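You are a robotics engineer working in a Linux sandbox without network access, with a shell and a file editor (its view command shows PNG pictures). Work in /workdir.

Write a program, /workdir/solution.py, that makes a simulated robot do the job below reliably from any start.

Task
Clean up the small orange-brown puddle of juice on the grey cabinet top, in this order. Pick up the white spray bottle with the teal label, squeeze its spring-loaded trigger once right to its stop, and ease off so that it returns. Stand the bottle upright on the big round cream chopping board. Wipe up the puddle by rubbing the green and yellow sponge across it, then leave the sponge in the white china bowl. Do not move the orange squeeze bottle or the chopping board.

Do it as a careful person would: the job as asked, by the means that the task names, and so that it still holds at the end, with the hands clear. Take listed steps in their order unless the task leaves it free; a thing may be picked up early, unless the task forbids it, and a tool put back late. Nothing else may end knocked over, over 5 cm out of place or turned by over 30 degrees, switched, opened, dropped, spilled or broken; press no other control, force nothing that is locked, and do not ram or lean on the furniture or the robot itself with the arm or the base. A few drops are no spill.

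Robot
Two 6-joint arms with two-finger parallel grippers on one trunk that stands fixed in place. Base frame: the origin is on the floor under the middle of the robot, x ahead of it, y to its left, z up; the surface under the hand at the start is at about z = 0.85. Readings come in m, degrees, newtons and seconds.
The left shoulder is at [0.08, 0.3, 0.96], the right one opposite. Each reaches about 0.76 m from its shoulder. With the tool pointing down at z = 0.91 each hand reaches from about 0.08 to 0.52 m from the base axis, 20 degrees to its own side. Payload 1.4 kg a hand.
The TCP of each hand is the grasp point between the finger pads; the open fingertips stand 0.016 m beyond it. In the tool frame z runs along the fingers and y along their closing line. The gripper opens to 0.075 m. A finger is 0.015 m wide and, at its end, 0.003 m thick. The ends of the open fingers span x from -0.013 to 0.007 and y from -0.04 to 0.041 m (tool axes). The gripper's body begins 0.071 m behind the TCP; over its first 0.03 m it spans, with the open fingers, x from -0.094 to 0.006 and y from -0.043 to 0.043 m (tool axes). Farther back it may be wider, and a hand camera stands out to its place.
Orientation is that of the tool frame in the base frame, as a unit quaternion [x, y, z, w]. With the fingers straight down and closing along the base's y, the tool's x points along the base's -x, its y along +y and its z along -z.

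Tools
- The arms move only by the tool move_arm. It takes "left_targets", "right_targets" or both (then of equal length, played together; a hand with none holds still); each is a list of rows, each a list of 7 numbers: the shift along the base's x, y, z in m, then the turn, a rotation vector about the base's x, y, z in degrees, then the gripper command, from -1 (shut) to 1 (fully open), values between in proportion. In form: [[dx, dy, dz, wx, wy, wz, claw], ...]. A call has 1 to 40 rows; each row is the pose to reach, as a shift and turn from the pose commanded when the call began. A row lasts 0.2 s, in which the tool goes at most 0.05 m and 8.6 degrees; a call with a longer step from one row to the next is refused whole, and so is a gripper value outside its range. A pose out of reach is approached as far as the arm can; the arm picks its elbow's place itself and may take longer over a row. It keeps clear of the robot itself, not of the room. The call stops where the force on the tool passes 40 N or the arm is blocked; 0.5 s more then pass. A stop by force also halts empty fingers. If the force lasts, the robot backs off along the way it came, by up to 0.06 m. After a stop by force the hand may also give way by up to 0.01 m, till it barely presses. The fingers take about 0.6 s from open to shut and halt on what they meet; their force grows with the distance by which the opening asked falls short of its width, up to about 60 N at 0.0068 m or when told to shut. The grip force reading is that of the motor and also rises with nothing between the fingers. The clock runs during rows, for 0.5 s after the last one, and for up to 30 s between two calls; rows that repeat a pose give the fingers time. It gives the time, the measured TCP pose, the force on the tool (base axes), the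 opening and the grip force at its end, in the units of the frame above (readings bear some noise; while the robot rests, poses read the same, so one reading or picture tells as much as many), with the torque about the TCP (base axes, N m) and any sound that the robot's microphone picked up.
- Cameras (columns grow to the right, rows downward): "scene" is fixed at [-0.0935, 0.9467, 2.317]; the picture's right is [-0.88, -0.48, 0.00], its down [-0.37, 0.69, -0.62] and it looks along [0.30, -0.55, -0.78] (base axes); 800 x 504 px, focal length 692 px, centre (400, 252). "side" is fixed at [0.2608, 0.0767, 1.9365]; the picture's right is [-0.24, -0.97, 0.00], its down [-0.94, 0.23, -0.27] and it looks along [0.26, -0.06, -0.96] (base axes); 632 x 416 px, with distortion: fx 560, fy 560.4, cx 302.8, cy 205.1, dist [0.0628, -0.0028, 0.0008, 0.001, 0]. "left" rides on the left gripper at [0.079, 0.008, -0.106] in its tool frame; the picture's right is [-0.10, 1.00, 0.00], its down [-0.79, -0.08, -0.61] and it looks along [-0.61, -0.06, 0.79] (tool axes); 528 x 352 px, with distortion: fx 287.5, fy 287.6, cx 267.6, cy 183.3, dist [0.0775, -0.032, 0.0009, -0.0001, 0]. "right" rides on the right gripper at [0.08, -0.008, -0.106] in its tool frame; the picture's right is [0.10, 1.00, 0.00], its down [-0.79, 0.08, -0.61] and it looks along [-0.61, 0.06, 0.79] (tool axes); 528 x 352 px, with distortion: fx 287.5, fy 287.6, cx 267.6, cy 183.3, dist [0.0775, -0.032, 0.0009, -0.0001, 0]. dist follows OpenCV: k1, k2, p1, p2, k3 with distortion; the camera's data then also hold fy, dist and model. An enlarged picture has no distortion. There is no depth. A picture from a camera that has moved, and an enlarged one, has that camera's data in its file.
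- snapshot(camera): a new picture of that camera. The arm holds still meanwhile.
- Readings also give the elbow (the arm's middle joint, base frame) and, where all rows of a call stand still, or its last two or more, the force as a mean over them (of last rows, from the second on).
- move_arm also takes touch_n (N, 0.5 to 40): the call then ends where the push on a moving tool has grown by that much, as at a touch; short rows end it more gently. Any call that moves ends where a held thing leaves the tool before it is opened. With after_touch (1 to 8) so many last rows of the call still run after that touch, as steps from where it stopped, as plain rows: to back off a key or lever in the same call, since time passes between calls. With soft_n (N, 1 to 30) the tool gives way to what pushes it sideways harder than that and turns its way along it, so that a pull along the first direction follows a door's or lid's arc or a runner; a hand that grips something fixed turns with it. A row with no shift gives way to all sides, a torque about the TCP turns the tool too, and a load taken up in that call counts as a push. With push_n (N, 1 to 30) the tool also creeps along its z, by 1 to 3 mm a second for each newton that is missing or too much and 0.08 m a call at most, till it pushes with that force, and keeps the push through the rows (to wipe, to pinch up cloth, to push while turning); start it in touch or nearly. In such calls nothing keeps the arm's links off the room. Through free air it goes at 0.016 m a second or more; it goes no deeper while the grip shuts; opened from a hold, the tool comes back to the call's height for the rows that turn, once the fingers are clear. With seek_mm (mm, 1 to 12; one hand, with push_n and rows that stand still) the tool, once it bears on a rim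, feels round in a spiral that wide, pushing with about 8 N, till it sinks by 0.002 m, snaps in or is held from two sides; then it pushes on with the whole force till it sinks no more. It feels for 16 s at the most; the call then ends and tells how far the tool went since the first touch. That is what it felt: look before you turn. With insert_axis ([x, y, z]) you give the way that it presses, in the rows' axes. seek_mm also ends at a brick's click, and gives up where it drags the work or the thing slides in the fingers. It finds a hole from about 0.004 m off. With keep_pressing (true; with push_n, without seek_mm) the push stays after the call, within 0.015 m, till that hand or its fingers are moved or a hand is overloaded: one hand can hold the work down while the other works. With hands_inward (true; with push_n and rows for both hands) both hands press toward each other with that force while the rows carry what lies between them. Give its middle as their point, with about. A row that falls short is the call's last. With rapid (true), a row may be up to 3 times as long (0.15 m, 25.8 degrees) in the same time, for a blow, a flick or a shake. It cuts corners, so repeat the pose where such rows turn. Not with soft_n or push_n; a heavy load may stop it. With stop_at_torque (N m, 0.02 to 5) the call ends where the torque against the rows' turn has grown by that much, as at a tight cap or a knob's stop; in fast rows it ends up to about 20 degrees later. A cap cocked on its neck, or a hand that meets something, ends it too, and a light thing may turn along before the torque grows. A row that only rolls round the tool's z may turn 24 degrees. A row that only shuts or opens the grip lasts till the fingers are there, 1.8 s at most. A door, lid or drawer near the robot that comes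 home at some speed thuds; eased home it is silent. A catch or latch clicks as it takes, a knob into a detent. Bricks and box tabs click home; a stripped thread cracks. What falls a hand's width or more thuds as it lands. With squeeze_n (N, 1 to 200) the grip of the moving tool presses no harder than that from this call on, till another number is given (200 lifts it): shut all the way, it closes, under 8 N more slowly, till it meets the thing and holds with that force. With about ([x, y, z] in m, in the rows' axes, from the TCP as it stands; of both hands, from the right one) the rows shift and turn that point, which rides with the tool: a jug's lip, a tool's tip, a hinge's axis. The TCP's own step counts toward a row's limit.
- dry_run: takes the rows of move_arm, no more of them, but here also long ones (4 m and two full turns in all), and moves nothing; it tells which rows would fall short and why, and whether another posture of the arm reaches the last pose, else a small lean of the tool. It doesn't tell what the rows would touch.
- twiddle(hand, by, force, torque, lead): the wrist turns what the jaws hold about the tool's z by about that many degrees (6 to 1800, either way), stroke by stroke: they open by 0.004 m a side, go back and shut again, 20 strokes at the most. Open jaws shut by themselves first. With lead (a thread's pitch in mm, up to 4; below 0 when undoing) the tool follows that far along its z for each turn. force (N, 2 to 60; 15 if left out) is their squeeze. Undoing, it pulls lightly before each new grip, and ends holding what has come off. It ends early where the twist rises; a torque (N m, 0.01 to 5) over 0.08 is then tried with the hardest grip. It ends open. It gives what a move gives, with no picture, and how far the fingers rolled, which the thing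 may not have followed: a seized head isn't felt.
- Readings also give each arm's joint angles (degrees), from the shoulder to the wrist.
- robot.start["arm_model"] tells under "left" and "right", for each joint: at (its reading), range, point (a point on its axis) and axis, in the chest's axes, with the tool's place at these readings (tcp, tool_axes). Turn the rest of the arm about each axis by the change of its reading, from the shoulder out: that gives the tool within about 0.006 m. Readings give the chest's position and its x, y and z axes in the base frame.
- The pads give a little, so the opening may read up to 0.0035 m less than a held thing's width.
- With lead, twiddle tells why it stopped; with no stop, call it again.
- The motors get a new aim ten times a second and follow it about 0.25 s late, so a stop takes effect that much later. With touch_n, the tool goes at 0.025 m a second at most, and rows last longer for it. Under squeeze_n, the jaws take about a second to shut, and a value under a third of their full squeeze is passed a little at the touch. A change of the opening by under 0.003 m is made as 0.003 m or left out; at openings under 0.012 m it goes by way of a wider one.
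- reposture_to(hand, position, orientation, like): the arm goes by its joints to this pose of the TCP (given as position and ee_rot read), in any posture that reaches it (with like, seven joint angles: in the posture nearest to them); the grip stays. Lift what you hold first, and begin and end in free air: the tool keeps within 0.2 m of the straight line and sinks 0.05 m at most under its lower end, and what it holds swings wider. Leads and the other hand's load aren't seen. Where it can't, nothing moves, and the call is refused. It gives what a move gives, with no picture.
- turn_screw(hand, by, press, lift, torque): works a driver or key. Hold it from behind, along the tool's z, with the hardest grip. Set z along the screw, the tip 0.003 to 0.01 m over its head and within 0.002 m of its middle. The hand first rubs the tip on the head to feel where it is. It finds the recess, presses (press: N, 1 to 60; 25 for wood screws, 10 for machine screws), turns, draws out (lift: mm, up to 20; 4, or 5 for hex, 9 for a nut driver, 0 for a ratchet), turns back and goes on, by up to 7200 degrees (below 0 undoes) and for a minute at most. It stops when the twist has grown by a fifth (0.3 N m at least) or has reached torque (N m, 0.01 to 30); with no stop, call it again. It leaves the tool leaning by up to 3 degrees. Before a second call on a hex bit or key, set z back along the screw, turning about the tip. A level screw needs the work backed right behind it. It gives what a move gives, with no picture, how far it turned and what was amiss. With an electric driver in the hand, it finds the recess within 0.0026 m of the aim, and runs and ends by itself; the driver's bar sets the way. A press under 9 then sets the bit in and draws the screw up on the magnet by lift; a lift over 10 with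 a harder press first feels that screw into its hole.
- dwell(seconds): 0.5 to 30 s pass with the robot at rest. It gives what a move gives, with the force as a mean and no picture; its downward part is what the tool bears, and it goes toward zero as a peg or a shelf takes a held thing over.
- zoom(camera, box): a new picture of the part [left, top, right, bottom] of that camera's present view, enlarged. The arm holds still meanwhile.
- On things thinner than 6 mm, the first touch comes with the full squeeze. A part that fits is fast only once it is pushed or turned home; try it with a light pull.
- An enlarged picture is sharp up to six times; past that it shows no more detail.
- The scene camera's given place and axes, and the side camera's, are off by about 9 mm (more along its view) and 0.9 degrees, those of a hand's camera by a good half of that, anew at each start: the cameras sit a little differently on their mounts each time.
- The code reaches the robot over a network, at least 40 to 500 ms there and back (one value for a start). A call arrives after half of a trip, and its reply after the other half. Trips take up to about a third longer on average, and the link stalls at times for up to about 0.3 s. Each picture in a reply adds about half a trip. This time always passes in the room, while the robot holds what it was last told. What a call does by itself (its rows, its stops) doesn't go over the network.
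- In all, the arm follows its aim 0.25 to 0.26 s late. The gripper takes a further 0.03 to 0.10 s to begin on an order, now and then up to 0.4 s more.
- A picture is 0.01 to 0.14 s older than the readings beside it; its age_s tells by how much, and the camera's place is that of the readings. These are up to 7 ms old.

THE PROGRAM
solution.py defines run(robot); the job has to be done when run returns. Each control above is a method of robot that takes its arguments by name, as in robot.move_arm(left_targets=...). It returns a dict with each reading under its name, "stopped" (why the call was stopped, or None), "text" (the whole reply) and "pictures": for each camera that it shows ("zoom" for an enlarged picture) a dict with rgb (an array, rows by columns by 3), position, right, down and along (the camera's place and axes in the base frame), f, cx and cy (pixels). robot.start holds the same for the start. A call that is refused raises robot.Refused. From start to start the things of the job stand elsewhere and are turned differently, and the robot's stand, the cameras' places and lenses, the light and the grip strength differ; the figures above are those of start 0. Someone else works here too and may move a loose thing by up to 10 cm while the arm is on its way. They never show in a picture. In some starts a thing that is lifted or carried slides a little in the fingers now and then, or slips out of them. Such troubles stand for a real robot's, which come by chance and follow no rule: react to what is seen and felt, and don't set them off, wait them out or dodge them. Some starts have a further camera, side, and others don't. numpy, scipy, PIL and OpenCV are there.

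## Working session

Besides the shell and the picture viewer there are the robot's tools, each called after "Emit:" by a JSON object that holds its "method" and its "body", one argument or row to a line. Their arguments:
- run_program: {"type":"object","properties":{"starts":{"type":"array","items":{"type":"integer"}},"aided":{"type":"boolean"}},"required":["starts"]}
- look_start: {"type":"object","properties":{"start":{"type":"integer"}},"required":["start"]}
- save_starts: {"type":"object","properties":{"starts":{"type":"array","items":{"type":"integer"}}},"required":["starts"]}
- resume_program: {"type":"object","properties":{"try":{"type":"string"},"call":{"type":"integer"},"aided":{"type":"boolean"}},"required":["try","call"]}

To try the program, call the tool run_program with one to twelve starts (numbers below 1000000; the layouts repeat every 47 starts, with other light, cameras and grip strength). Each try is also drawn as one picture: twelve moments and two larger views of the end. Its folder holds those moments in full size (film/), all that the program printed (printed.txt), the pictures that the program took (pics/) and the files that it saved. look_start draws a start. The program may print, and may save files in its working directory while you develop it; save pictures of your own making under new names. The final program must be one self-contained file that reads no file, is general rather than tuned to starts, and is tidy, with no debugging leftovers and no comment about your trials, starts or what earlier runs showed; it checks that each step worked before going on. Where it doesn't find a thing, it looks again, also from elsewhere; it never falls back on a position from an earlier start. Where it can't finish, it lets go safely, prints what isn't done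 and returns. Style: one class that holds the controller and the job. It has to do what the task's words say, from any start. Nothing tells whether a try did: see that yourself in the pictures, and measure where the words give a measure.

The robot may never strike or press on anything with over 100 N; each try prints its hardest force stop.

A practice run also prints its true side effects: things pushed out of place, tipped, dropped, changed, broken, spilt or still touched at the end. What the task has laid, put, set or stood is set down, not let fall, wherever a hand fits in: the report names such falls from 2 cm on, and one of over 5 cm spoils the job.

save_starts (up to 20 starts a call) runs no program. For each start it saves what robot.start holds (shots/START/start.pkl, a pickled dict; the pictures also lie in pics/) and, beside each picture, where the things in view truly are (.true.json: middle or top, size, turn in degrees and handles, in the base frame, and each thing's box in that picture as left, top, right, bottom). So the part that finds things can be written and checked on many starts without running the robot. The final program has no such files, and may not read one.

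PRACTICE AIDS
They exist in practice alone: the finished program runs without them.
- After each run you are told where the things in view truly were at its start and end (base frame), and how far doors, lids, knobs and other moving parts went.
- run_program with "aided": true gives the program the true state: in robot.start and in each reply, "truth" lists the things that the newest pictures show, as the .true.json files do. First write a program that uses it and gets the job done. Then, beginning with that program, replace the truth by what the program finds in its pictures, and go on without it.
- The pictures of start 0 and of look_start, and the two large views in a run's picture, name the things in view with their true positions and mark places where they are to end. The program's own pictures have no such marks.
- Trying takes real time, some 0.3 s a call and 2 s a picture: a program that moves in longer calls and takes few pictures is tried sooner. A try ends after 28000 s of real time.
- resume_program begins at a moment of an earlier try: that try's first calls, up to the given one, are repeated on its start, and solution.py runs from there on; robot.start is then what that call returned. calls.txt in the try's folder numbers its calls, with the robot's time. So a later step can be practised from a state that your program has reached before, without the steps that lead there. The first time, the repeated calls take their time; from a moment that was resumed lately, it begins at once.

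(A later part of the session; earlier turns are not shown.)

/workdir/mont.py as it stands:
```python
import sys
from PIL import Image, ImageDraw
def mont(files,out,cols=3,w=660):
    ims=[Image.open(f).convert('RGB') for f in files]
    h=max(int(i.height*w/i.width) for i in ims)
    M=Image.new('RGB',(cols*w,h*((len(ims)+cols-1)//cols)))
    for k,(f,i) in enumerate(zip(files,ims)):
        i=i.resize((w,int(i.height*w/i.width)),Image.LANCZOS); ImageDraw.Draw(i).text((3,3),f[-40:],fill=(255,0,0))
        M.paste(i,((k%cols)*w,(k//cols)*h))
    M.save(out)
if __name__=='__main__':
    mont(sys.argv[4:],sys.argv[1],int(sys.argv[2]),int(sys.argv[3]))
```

View /workdir/v/a.png

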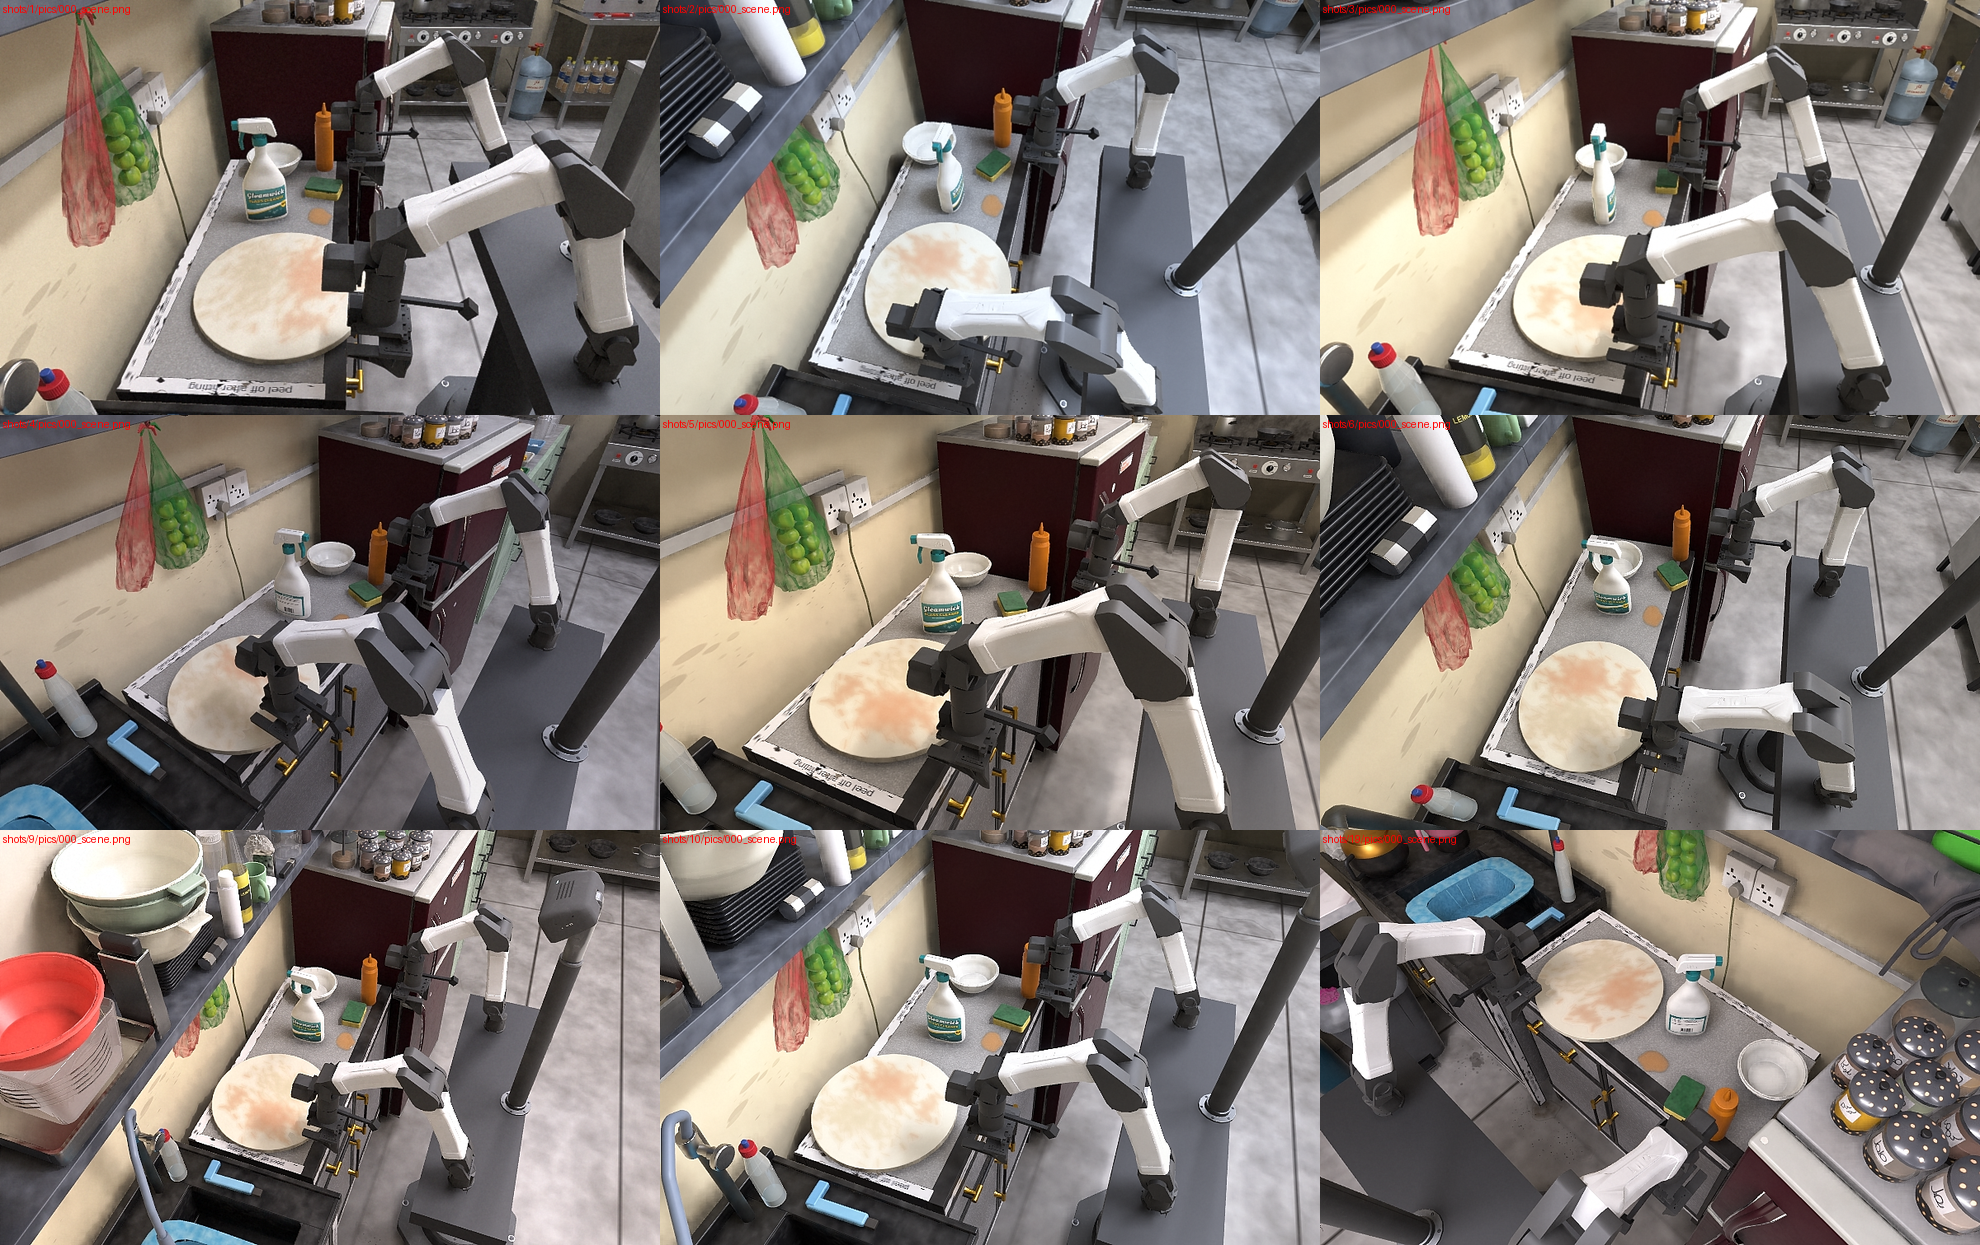

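View /workdir/v/b.png

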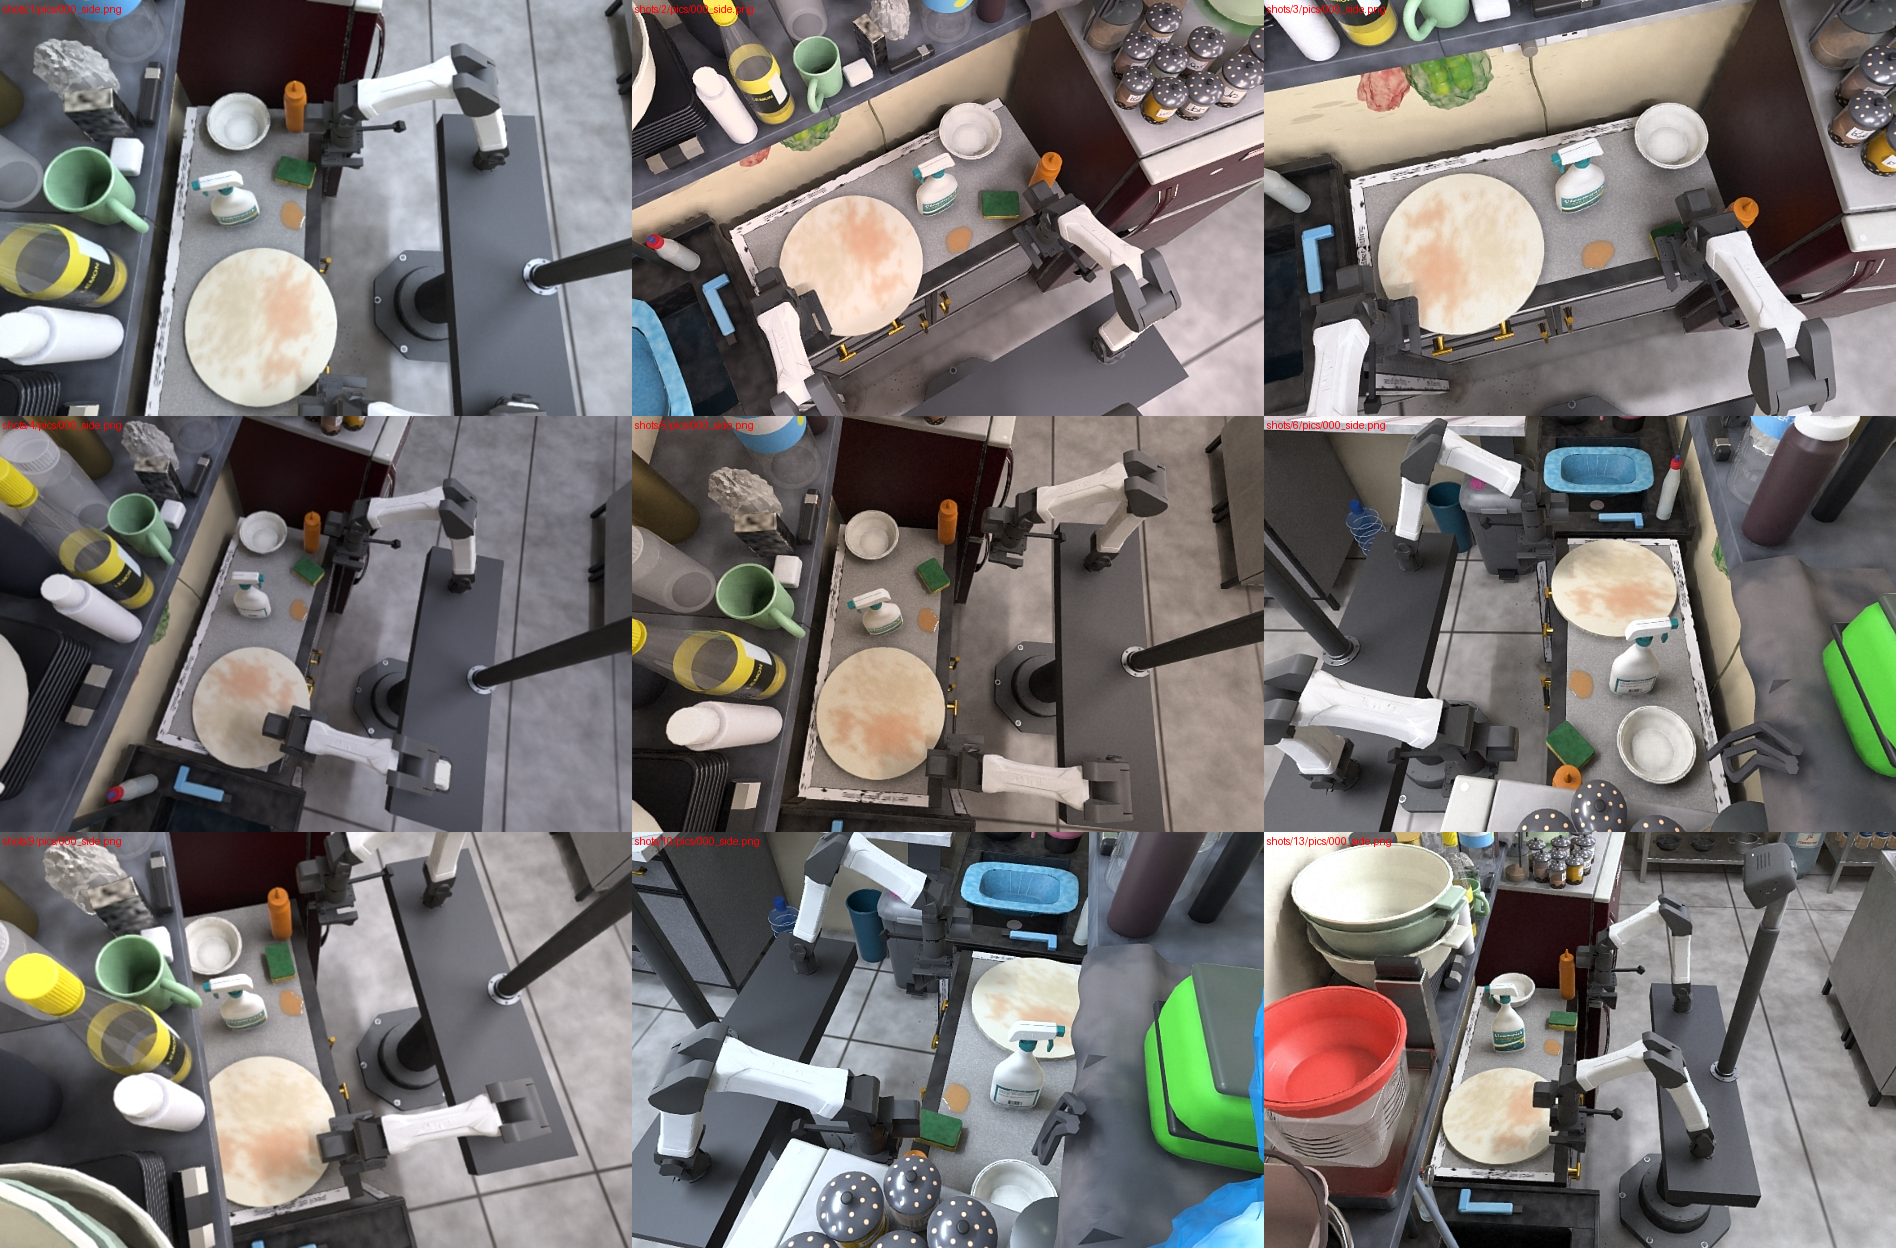

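```bash
cd /workdir; cat > solution.py <<'E'
import numpy as np
def proj(c,p):
    d=np.asarray(p)-c['position']
    return np.array([c['cx']+c['f']*d@c['right']/(d@c['along']),c['cy']+c['f']*d@c['down']/(d@c['along'])]), d@c['along']
def run(robot):
    T={t['name']:t for t in robot.start['truth']}
    print(robot.start['truth'])
    print([a for a in dir(robot)])
    def z(cam,p,r):
        c=robot.start['pictures'][cam]
        u,d=proj(c,p); h=r*c['f']/d
        o=robot.zoom(camera=cam,box=[int(u[0]-h),int(u[1]-h),int(u[0]+h),int(u[1]+h)])
        print(o['text'], {k:(v if k!='rgb' else v.shape) for k,v in o['pictures']['zoom'].items()}, list(o))
    b=np.array(T['spray bottle']['centre'])
    z('scene',b,0.16)
    z('scene',b+[0,0,0.09],0.07)
    z('side',b+[0,0,0.05],0.13)
    z('scene',np.array(robot.start['left_position'])+[0,0,0.12],0.2)
    z('scene',np.array(robot.start['right_position'])+[0,0,0.12],0.2)
    z('scene',np.array(T['sponge']['centre'])+[0,0.06,0],0.15)
E
```

```text
(no output)
```

Emit:
{"method": "run_program", "body": {
  "starts": [1,3],
  "aided": true
}}

```text
start 1: the program crashed; ended at 3 s after 4 calls; force stops 0; side effects: bench sponge was laid on the spill, not wiped over it; picture: runs/003_start1/film.png
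truly, at the start (base frame, m): spray bottle middle [0.698, -0.126, 0.985], turned -163.0 degrees; spray bottle trigger middle [0.734, -0.116, 1.075], turned to -0.0 degrees (shut 0.0, open 20.0); chopping board middle [0.62, 0.137, 0.858], turned -179.0 degrees; sponge middle [0.555, -0.243, 0.866]; china bowl middle [0.71, -0.367, 0.878], turned -3.0 degrees; chilli squeeze bottle middle [0.561, -0.388, 0.955], turned 110.0 degrees; cabinet drawer middle [0.599, 0.183, 0.688], slid to 0.0 (shut 0.0, open 0.26); freezer door middle [0.387, -0.715, 1.005], turned to 0.0 degrees (shut 0.0, open 110.0); tall cabinet door middle [0.494, -0.221, 0.466], turned to 0.0 degrees (shut 0.0, open 88.0)
truly, at the end (base frame, m): spray bottle middle [0.698, -0.126, 0.985], turned -163.0 degrees; spray bottle trigger middle [0.734, -0.116, 1.075], turned to -0.0 degrees (shut 0.0, open 20.0); chopping board middle [0.62, 0.137, 0.858], turned -179.0 degrees; sponge middle [0.555, -0.243, 0.866]; china bowl middle [0.71, -0.367, 0.878], turned -3.0 degrees; chilli squeeze bottle middle [0.561, -0.388, 0.955], turned 110.0 degrees; cabinet drawer middle [0.599, 0.183, 0.688], slid to 0.0 (shut 0.0, open 0.26); freezer door middle [0.387, -0.715, 1.005], turned to 0.0 degrees (shut 0.0, open 110.0); tall cabinet door middle [0.494, -0.221, 0.466], turned to 0.0 degrees (shut 0.0, open 88.0)
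truly, parts that move: spray bottle trigger turns from 0 (shut) to 20 (open) degrees: -0 at the start, -0 to -0 on the way, -0 at the end; cabinet drawer slides from 0 (shut) to 260 (open) mm: 0 at the start, 0 to 0 on the way, 0 at the end; freezer door turns from 0 (shut) to 110 (open) degrees: 0 at the start, 0 to 0 on the way, 0 at the end; tall cabinet door turns from 0 (shut) to 88 (open) degrees: 0 at the start, 0 to 0 on the way, 0 at the end
 -0.43, 0.0], 'now': 0.0, 'shut_open': [0.0, 88.0]}]
['Refused', '__class__', '__copy__', '__deepcopy__', '__delattr__', '__dict__', '__dir__', '__doc__', '__eq__', '__firstlineno__', '__format__', '__ge__', '__getattr__', '__getattribute__', '__getstate__', '__gt__', '__hash__', '__init__', '__init_subclass__', '__le__', '__lt__', '__module__', '__ne__', '__new__', '__reduce__', '__reduce_ex__', '__repr__', '__setattr__', '__sizeof__', '__static_attributes__', '__str__', '__subclasshook__', '__weakref__', '_answer', '_n', 'start']
3.07 times; it has an f, cx and cy of its own {'position': array([0.5005, 0.7314, 1.4829]), 'right': array([-0.9984, -0.0569,  0.    ]), 'down': array([-0.0322,  0.5638, -0.8253]), 'along': array([ 0.047 , -0.8239, -0.5648]), 'f': 1569.0, 'cx': 635.1, 'cy': 378.0, 'age_s': 0.048, 'rgb': (504, 800, 3)} ['stopped', 'text', '3.07 times; it has an f, cx and cy of its own', 'truth', 'pictures']
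6.63 times; it has an f, cx and cy of its own {'position': array([0.5005, 0.7314, 1.4829]), 'right': array([-0.9984, -0.0569,  0.    ]), 'down': array([-0.0322,  0.5638, -0.8253]), 'along': array([ 0.047 , -0.8239, -0.5648]), 'f': 3385.7, 'cx': 933.8, 'cy': 802.4, 'age_s': 0.037, 'rgb': (504, 800, 3)} ['stopped', 'text', '6.63 times; it has an f, cx and cy of its own', 'truth', 'pictures']
3.44 times; it has an f, cx and cy of its own {'position': array([0.5196, 0.1649, 1.9347]), 'right': array([-0.9991, -0.043 ,  0.    ]), 'down': array([-0.041 ,  0.9537, -0.2979]), 'along': array([ 0.0128, -0.2976, -0.9546]), 'f': 1515.9, 'cx': 580.3, 'cy': 236.7, 'age_s': 0.023, 'rgb': (415, 632, 3)} ['stopped', 'text', '3.44 times; it has an f, cx and cy of its own', 'truth', 'pictures']
Traceback (most recent call last):
  File "solution.py", line 18, in run
    z('scene',np.array(robot.start['left_position'])+[0,0,0.12],0.2)
    ~^^^^^^^^^^^^^^^^^^^^^^^^^^^^^^^^^^^^^^^^^^^^^^^^^^^^^^^^^^^^^^^
  File "solution.py", line 12, in z
    o=robot.zoom(camera=cam,box=[int(u[0]-h),int(u[1]-h),int(u[0]+h),int(u[1]+h)])
Refused: 545 is not a number from 0 to 504

start 3: the program crashed; ended at 1 s after 4 calls; force stops 0; side effects: bench sponge was laid on the spill, not wiped over it; picture: runs/003_start3/film.png
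truly, at the start (base frame, m): spray bottle middle [0.645, -0.122, 0.985], turned -80.0 degrees; spray bottle trigger middle [0.639, -0.085, 1.075], turned to -0.0 degrees (shut 0.0, open 20.0); chopping board middle [0.587, 0.152, 0.858], turned 96.0 degrees; sponge middle [0.499, -0.299, 0.866]; china bowl middle [0.725, -0.355, 0.878], turned 39.0 degrees; chilli squeeze bottle middle [0.489, -0.403, 0.956], turned 10.0 degrees; cabinet drawer middle [0.549, 0.183, 0.688], slid to 0.0 (shut 0.0, open 0.26); sink scraper middle [0.628, 0.446, 0.859], turned -88.0 degrees; dish soap bottle middle [0.782, 0.482, 0.957], turned -40.0 degrees; tall cabinet door middle [0.444, -0.221, 0.466], turned to 0.0 degrees (shut 0.0, open 88.0); freezer door middle [0.337, -0.715, 1.005], turned to 0.0 degrees (shut 0.0, open 110.0)
truly, at the end (base frame, m): spray bottle middle [0.645, -0.122, 0.985], turned -80.0 degrees; spray bottle trigger middle [0.639, -0.085, 1.075], turned to -0.0 degrees (shut 0.0, open 20.0); chopping board middle [0.587, 0.152, 0.858], turned 96.0 degrees; sponge middle [0.499, -0.299, 0.866]; china bowl middle [0.725, -0.355, 0.878], turned 39.0 degrees; chilli squeeze bottle middle [0.489, -0.403, 0.956], turned 10.0 degrees; cabinet drawer middle [0.549, 0.183, 0.688], slid to 0.0 (shut 0.0, open 0.26); sink scraper middle [0.628, 0.446, 0.859], turned -88.0 degrees; dish soap bottle middle [0.782, 0.482, 0.957], turned -40.0 degrees; tall cabinet door middle [0.444, -0.221, 0.466], turned to 0.0 degrees (shut 0.0, open 88.0); freezer door middle [0.337, -0.715, 1.005], turned to 0.0 degrees (shut 0.0, open 110.0)
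truly, parts that move: spray bottle trigger turns from 0 (shut) to 20 (open) degrees: -0 at the start, -0 to -0 on the way, -0 at the end; cabinet drawer slides from 0 (shut) to 260 (open) mm: 0 at the start, 0 to 0 on the way, 0 at the end; tall cabinet door turns from 0 (shut) to 88 (open) degrees: 0 at the start, 0 to 0 on the way, 0 at the end; freezer door turns from 0 (shut) to 110 (open) degrees: 0 at the start, 0 to 0 on the way, 0 at the end
78, 0.0], 'now': 0.0, 'shut_open': [0.0, 110.0]}]
['Refused', '__class__', '__copy__', '__deepcopy__', '__delattr__', '__dict__', '__dir__', '__doc__', '__eq__', '__firstlineno__', '__format__', '__ge__', '__getattr__', '__getattribute__', '__getstate__', '__gt__', '__hash__', '__init__', '__init_subclass__', '__le__', '__lt__', '__module__', '__ne__', '__new__', '__reduce__', '__reduce_ex__', '__repr__', '__setattr__', '__sizeof__', '__static_attributes__', '__str__', '__subclasshook__', '__weakref__', '_answer', '_n', 'start']
3.38 times; it has an f, cx and cy of its own {'position': array([0.3371, 0.7294, 1.5555]), 'right': array([-0.9812, -0.193 ,  0.    ]), 'down': array([-0.1193,  0.6064, -0.7861]), 'along': array([ 0.1517, -0.7714, -0.618 ]), 'f': 1662.0, 'cx': 618.2, 'cy': 419.4, 'age_s': 0.101, 'rgb': (504, 800, 3)} ['stopped', 'text', '3.38 times; it has an f, cx and cy of its own', 'truth', 'pictures']
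7.30 times; it has an f, cx and cy of its own {'position': array([0.3371, 0.7294, 1.5555]), 'right': array([-0.9812, -0.193 ,  0.    ]), 'down': array([-0.1193,  0.6064, -0.7861]), 'along': array([ 0.1517, -0.7714, -0.618 ]), 'f': 3588.9, 'cx': 900.3, 'cy': 883.8, 'age_s': 0.092, 'rgb': (504, 800, 3)} ['stopped', 'text', '7.30 times; it has an f, cx and cy of its own', 'truth', 'pictures']
3.08 times; it has an f, cx and cy of its own {'position': array([ 0.2526, -0.0056,  1.9627]), 'right': array([-0.2465, -0.9692,  0.    ]), 'down': array([-0.9139,  0.2324, -0.3328]), 'along': array([ 0.3226, -0.082 , -0.943 ]), 'f': 1625.2, 'cx': 290.8, 'cy': 331.9, 'age_s': 0.066, 'rgb': (415, 632, 3)} ['stopped', 'text', '3.08 times; it has an f, cx and cy of its own', 'truth', 'pictures']
Traceback (most recent call last):
  File "solution.py", line 18, in run
    z('scene',np.array(robot.start['left_position'])+[0,0,0.12],0.2)
    ~^^^^^^^^^^^^^^^^^^^^^^^^^^^^^^^^^^^^^^^^^^^^^^^^^^^^^^^^^^^^^^^
  File "solution.py", line 12, in z
    o=robot.zoom(camera=cam,box=[int(u[0]-h),int(u[1]-h),int(u[0]+h),int(u[1]+h)])
Refused: 517 is not a number from 0 to 504
```

```bash
cd /workdir; ls runs runs/003_start1 runs/003_start1/pics; cat runs/003_start1/calls.txt; python3 mont.py v/a.png 2 800 runs/003_start1/pics/00[123]*zoom.png runs/003_start3/pics/00[123]*zoom.png
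```

```text
runs:
003_start1
003_start3

runs/003_start1:
calls.txt
film
film.png
pics
printed.txt
solution.py

runs/003_start1/pics:
000_left.json
000_left.png
000_right.json
000_right.png
000_scene.json
000_scene.png
000_side.json
000_side.png
001_zoom.json
001_zoom.png
002_zoom.json
002_zoom.png
003_zoom.json
003_zoom.png
1 0.3 s zoom
2 1.0 s zoom
3 1.7 s zoom
```

View /workdir/v/a.png

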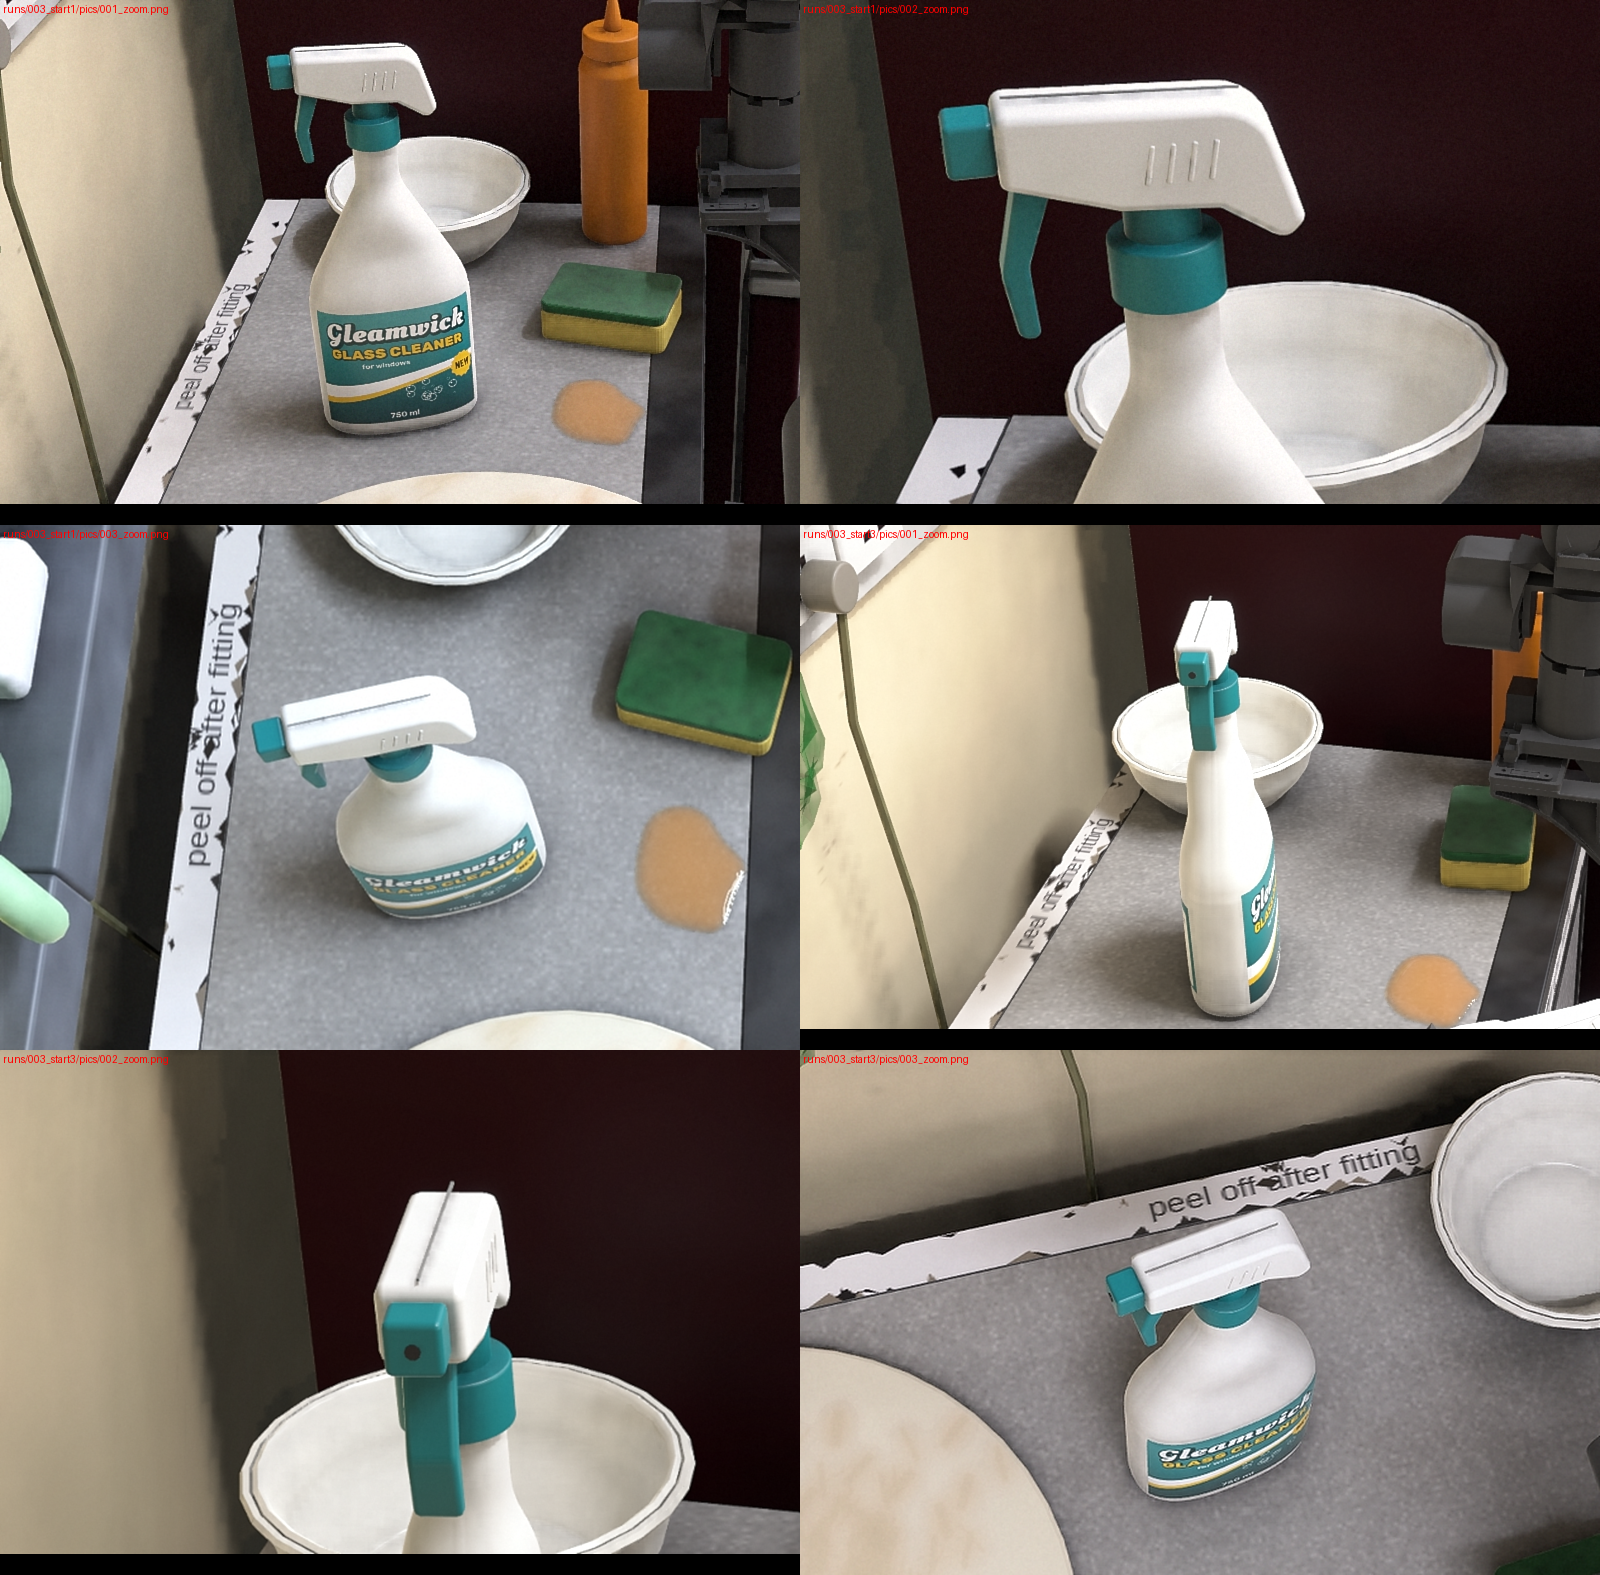

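```bash
cd /workdir; cat > lib.py <<'E'
import json,numpy as np,cv2
from PIL import Image
def load(png):
    c=json.load(open(png[:-4]+'.json'))
    c={k:(np.array(v) if isinstance(v,list) else v) for k,v in c.items()}
    c['rgb']=np.array(Image.open(png).convert('RGB')); return c
def proj(c,P):
    d=np.asarray(P,float)-c['position']; z=d@c['along']; x=d@c['right']/z; y=d@c['down']/z
    if 'dist' in c:
        k1,k2,p1,p2,k3=c['dist']; r=x*x+y*y; s=1+k1*r+k2*r*r+k3*r**3
        x,y=x*s+2*p1*x*y+p2*(r+2*x*x),y*s+p1*(r+2*y*y)+2*p2*x*y
    return np.stack([c['cx']+c['f']*x,c['cy']+c.get('fy',c['f'])*y],-1)
def ortho(c,o,u,v,ur,vr,px,grid=0.01):
    a=np.arange(ur[0],ur[1],px); b=np.arange(vr[1],vr[0],-px)
    P=np.asarray(o)+a[None,:,None]*np.asarray(u)+b[:,None,None]*np.asarray(v)
    m=proj(c,P).astype(np.float32)-0.5
    im=cv2.remap(c['rgb'],m[...,0],m[...,1],cv2.INTER_CUBIC)
    if grid:
        ov=im.copy()
        for g in np.arange(np.ceil(ur[0]/grid),ur[1]/grid):
            x=int(round((g*grid-ur[0])/px)); cv2.line(ov,(x,0),(x,len(b)),(255,0,0) if g==0 else (0,120,255),1); 
        for g in np.arange(np.ceil(vr[0]/grid),vr[1]/grid):
            y=int(round((vr[1]-g*grid)/px)); cv2.line(ov,(0,y),(len(a),y),(255,0,0) if g==0 else (0,120,255),1)
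        im=cv2.addWeighted(im,0.7,ov,0.3,0)
        for g in np.arange(np.ceil(ur[0]/grid),ur[1]/grid): cv2.putText(im,str(int(round(g*grid*1000))),(int((g*grid-ur[0])/px)+1,10),0,0.35,(255,0,255))
        for g in np.arange(np.ceil(vr[0]/grid),vr[1]/grid): cv2.putText(im,str(int(round(g*grid*1000))),(1,int((vr[1]-g*grid)/px)-1),0,0.35,(255,0,255))
    return im
def save(f,*ims):
    h=max(i.shape[0] for i in ims)
    Image.fromarray(np.hstack([np.pad(i,((0,h-i.shape[0]),(0,4),(0,0))) for i in ims])).save(f)
E
cat > t1.py <<'E'
from lib import *
a=np.radians(-163+180); n=np.array([np.cos(a),np.sin(a),0]); o=np.array([0.698,-0.126,0.85])-0.006*n
i1=ortho(load('runs/003_start1/pics/001_zoom.png'),o,n,[0,0,1],(-0.09,0.09),(-0.03,0.3),0.0004)
i2=ortho(load('runs/003_start1/pics/002_zoom.png'),o,n,[0,0,1],(-0.07,0.09),(0.14,0.3),0.0002)
a=np.radians(-80+180); n=np.array([np.cos(a),np.sin(a),0]); o=np.array([0.645,-0.122,0.85])-0.006*n
i3=ortho(load('runs/003_start3/pics/001_zoom.png'),o,np.cross([0,0,1],n),[0,0,1],(-0.07,0.07),(-0.03,0.3),0.0004)
save('v/a.png',i1,i2,i3)
E
python3 t1.py
cat > solution.py <<'E'
import numpy as np
from scipy.spatial.transform import Rotation as R
def proj(c,p):
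    d=np.asarray(p)-c['position']
    return np.array([c['cx']+c['f']*d@c['right']/(d@c['along']),c['cy']+c['f']*d@c['down']/(d@c['along'])]), d@c['along']
def run(robot):
    def z(cam,p,r):
        c=robot.start['pictures'][cam]
        u,d=proj(c,p); h=r*c['f']/d; H,W=c['rgb'].shape[:2]
        o=robot.zoom(camera=cam,box=[max(0,int(u[0]-h)),max(0,int(u[1]-h)),min(W,int(u[0]+h)),min(H,int(u[1]+h))])
    def mv(hand,d,w,g,n):
        o=robot.move_arm(**{hand+'_targets':[list(np.array(d)*k/n)+list(np.array(w)*k/n)+[g] for k in range(1,n+1)]})
        print(o['text'],list(o['pictures']),list(o)); return o
    mv('left',[-0.1,0.1,0.03],[0,0,0],1,8)
    o=mv('right',[-0.03,0.25,0.15],[0,0,0],1,12)
    z('scene',np.array(o['right_position'])+[0,0,0.10],0.16)
    z('scene',np.array(o['right_position'])+[0.02,0,0.04],0.07)
    o=mv('right',[0,0,0],[0,0,-80],1,12)
    z('scene',np.array(o['right_position'])+[0,0,0.10],0.16)
    o=mv('right',[0,0,0],[0,0,170],1,22)
    z('scene',np.array(o['right_position'])+[0,0,0.10],0.16)
    o=mv('right',[0,0,0],[0,0,-90],1,12)
    o=mv('right',[0.15,0,0.05],[0,-90,0],1,14)
    z('scene',np.array(o['right_position'])+[-0.1,0,0.0],0.14)
    z('side',np.array(o['right_position'])+[-0.1,0,0.0],0.14)
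    z('side',np.array(o['right_position'])+[-0.03,0,0.0],0.07)
    o=mv('right',[0,0,0],[0,0,0],-1,2)
    z('side',np.array(o['right_position'])+[-0.03,0,0.0],0.07)
    print(robot.snapshot(camera='right'))
    print(robot.dry_run(right_targets=[[0.1,0,0,0,0,0,1],[0.5,0,0,0,0,0,1]]))
E
```

```text
(no output)
```

View /workdir/v/a.png

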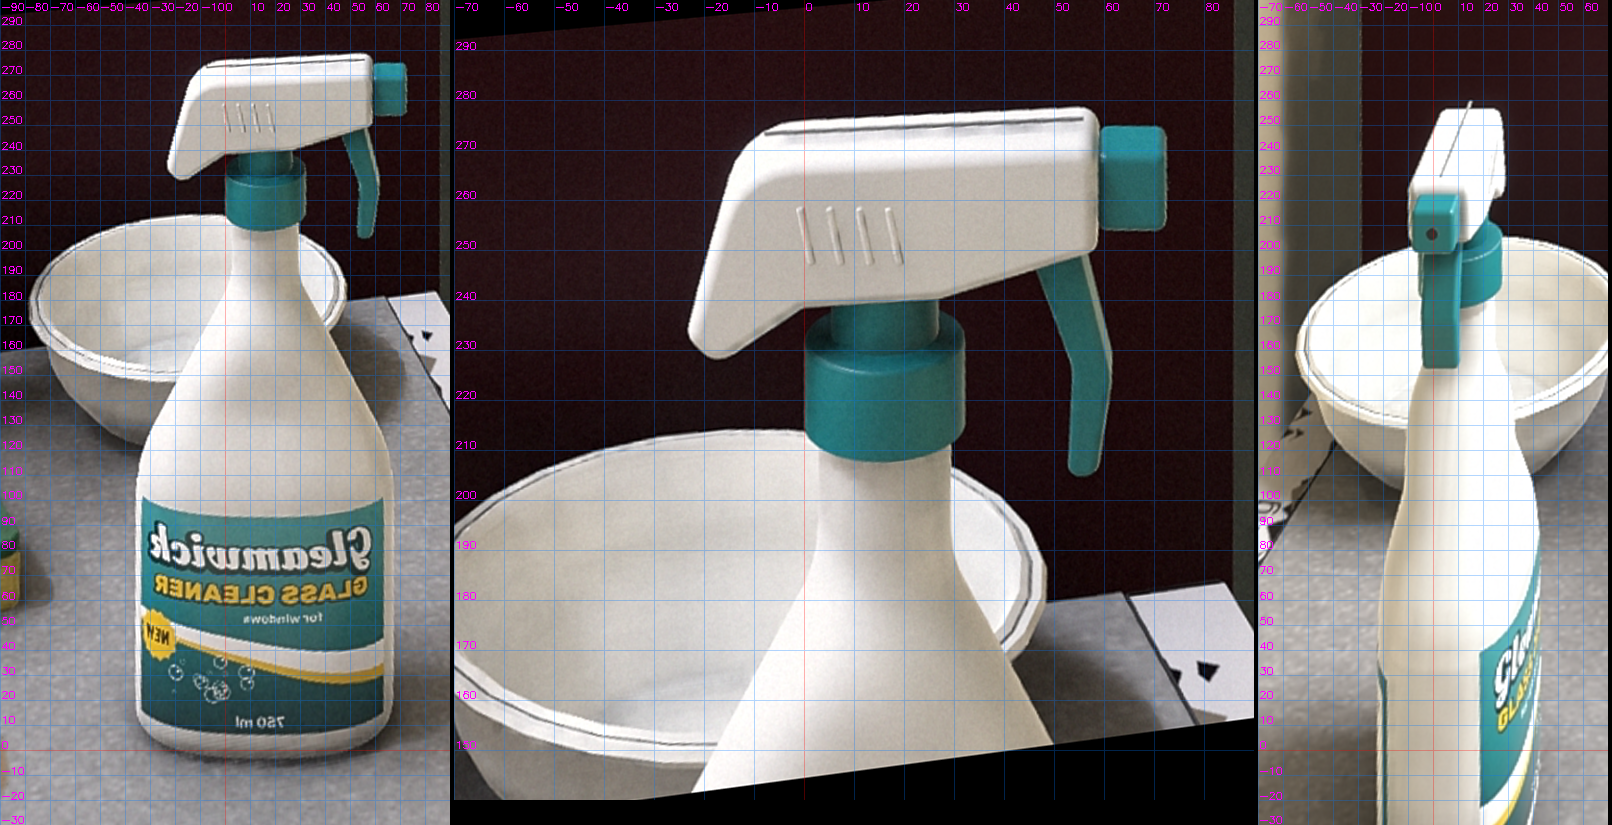

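Emit:
{"method": "run_program", "body": {
  "starts": [1],
  "aided": true
}}

```text
start 1: the program ran to its end; ended at 30 s after 17 calls; force stops 0; side effects: bench sponge was laid on the spill, not wiped over it; picture: runs/004_start1/film.png
truly, at the start (base frame, m): spray bottle middle [0.698, -0.126, 0.985], turned -163.0 degrees; spray bottle trigger middle [0.734, -0.116, 1.075], turned to -0.0 degrees (shut 0.0, open 20.0); chopping board middle [0.62, 0.137, 0.858], turned -179.0 degrees; sponge middle [0.555, -0.243, 0.866]; china bowl middle [0.71, -0.367, 0.878], turned -3.0 degrees; chilli squeeze bottle middle [0.561, -0.388, 0.955], turned 110.0 degrees; cabinet drawer middle [0.599, 0.183, 0.688], slid to 0.0 (shut 0.0, open 0.26); freezer door middle [0.387, -0.715, 1.005], turned to 0.0 degrees (shut 0.0, open 110.0); tall cabinet door middle [0.494, -0.221, 0.466], turned to 0.0 degrees (shut 0.0, open 88.0)
truly, at the end (base frame, m): spray bottle middle [0.698, -0.126, 0.985], turned -163.0 degrees; spray bottle trigger middle [0.734, -0.116, 1.075], turned to -0.0 degrees (shut 0.0, open 20.0); chopping board middle [0.62, 0.137, 0.858], turned -179.0 degrees; sponge middle [0.555, -0.243, 0.866]; china bowl middle [0.71, -0.367, 0.878], turned -3.0 degrees; chilli squeeze bottle middle [0.561, -0.388, 0.955], turned 110.0 degrees; carrier bag middle [0.896, 0.08, 1.236], turned -90.0 degrees; cabinet drawer middle [0.599, 0.183, 0.688], slid to 0.0 (shut 0.0, open 0.26)
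truly, parts that move: spray bottle trigger turns from 0 (shut) to 20 (open) degrees: -0 at the start, -0 to -0 on the way, -0 at the end; cabinet drawer slides from 0 (shut) to 260 (open) mm: 0 at the start, 0 to 0 on the way, 0 at the end; freezer door turns from 0 (shut) to 110 (open) degrees: 0 at the start, 0 to 0 on the way, 0 at the end; tall cabinet door turns from 0 (shut) to 88 (open) degrees: 0 at the start, 0 to 0 on the way, 0 at the end
  77,  63],
        [ 90,  77,  63],
        ...,
        [246, 227, 201],
        [248, 229, 203],
        [246, 228, 202]],

       [[ 87,  75,  61],
        [ 88,  76,  62],
        [ 88,  77,  63],
        ...,
        [247, 228, 202],
        [248, 228, 202],
        [247, 228, 202]],

       ...,

       [[255, 255, 253],
        [255, 255, 255],
        [255, 255, 255],
        ...,
        [234, 135, 131],
        [230, 134, 130],
        [226, 131, 128]],

       [[254, 253, 253],
        [254, 252, 253],
        [254, 254, 253],
        ...,
        [243, 115, 110],
        [238, 112, 107],
        [232, 107, 103]],

       [[254, 255, 253],
        [255, 255, 255],
        [255, 255, 255],
        ...,
        [253, 113, 106],
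        [251, 111, 104],
        [249, 106, 102]]], shape=(352, 528, 3), dtype=uint8)}}}
{'stopped': None, 'text': 'right hand would fall short: row 2 (row 2: the arm is stretched; short by 0.234 m and 0.0 degrees; no clear posture reaches the last pose from here)', 'right hand would fall short': 'row 2 (row 2: the arm is stretched; short by 0.234 m and 0.0 degrees; no clear posture reaches the last pose from here)', 'truth': [{'name': 'spray bottle', 'centre': [0.698, -0.126, 0.985], 'size': [0.111, 0.058, 0.27], 'yaw': -163.0, 'tilt': 0, 'foot_top_z': [0.85, 1.12]}, {'name': 'spray bottle trigger', 'centre': [0.734, -0.116, 1.075], 'handles': [[0.74, -0.114, 1.07]], 'moves': 'turns', 'axis': [-0.29, 0.96, 0.0], 'pivot': [0.73, -0.117, 1.098], 'now': -0.0, 'shut_open': [0.0, 20.0]}, {'name': 'chopping board', 'centre': [0.62, 0.137, 0.858], 'size': [0.356, 0.356, 0.016], 'yaw': -179.0, 'tilt': 0, 'foot_top_z': [0.85, 0.867]}, {'name': 'sponge', 'centre': [0.555, -0.243, 0.866], 'corners': [[0.605, -0.223, 0.879], [0.518, -0.204, 0.854], [0.505, -0.263, 0.854], [0.593, -0.282, 0.879]], 'top_z': 0.882}, {'name': 'china bowl', 'centre': [0.71, -0.367, 0.878], 'size': [0.155, 0.148, 0.056], 'yaw': -3.0, 'tilt': 0, 'foot_top_z': [0.85, 0.906]}, {'name': 'chilli squeeze bottle', 'centre': [0.561, -0.388, 0.955], 'size': [0.054, 0.054, 0.211], 'yaw': 110.0, 'tilt': 0, 'foot_top_z': [0.85, 1.061]}, {'name': 'carrier bag', 'centre': [0.896, 0.08, 1.236], 'size': [0.16, 0.09, 0.353], 'yaw': -90.0, 'tilt': 1, 'foot_top_z': [1.058, 1.414]}, {'name': 'cabinet drawer', 'centre': [0.599, 0.183, 0.688], 'handles': [[0.456, 0.183, 0.72]], 'moves': 'slides', 'axis': [-1.0, 0.0, 0.0], 'now': 0.0, 'shut_open': [0.0, 0.26]}], 'pictures': {}}
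```

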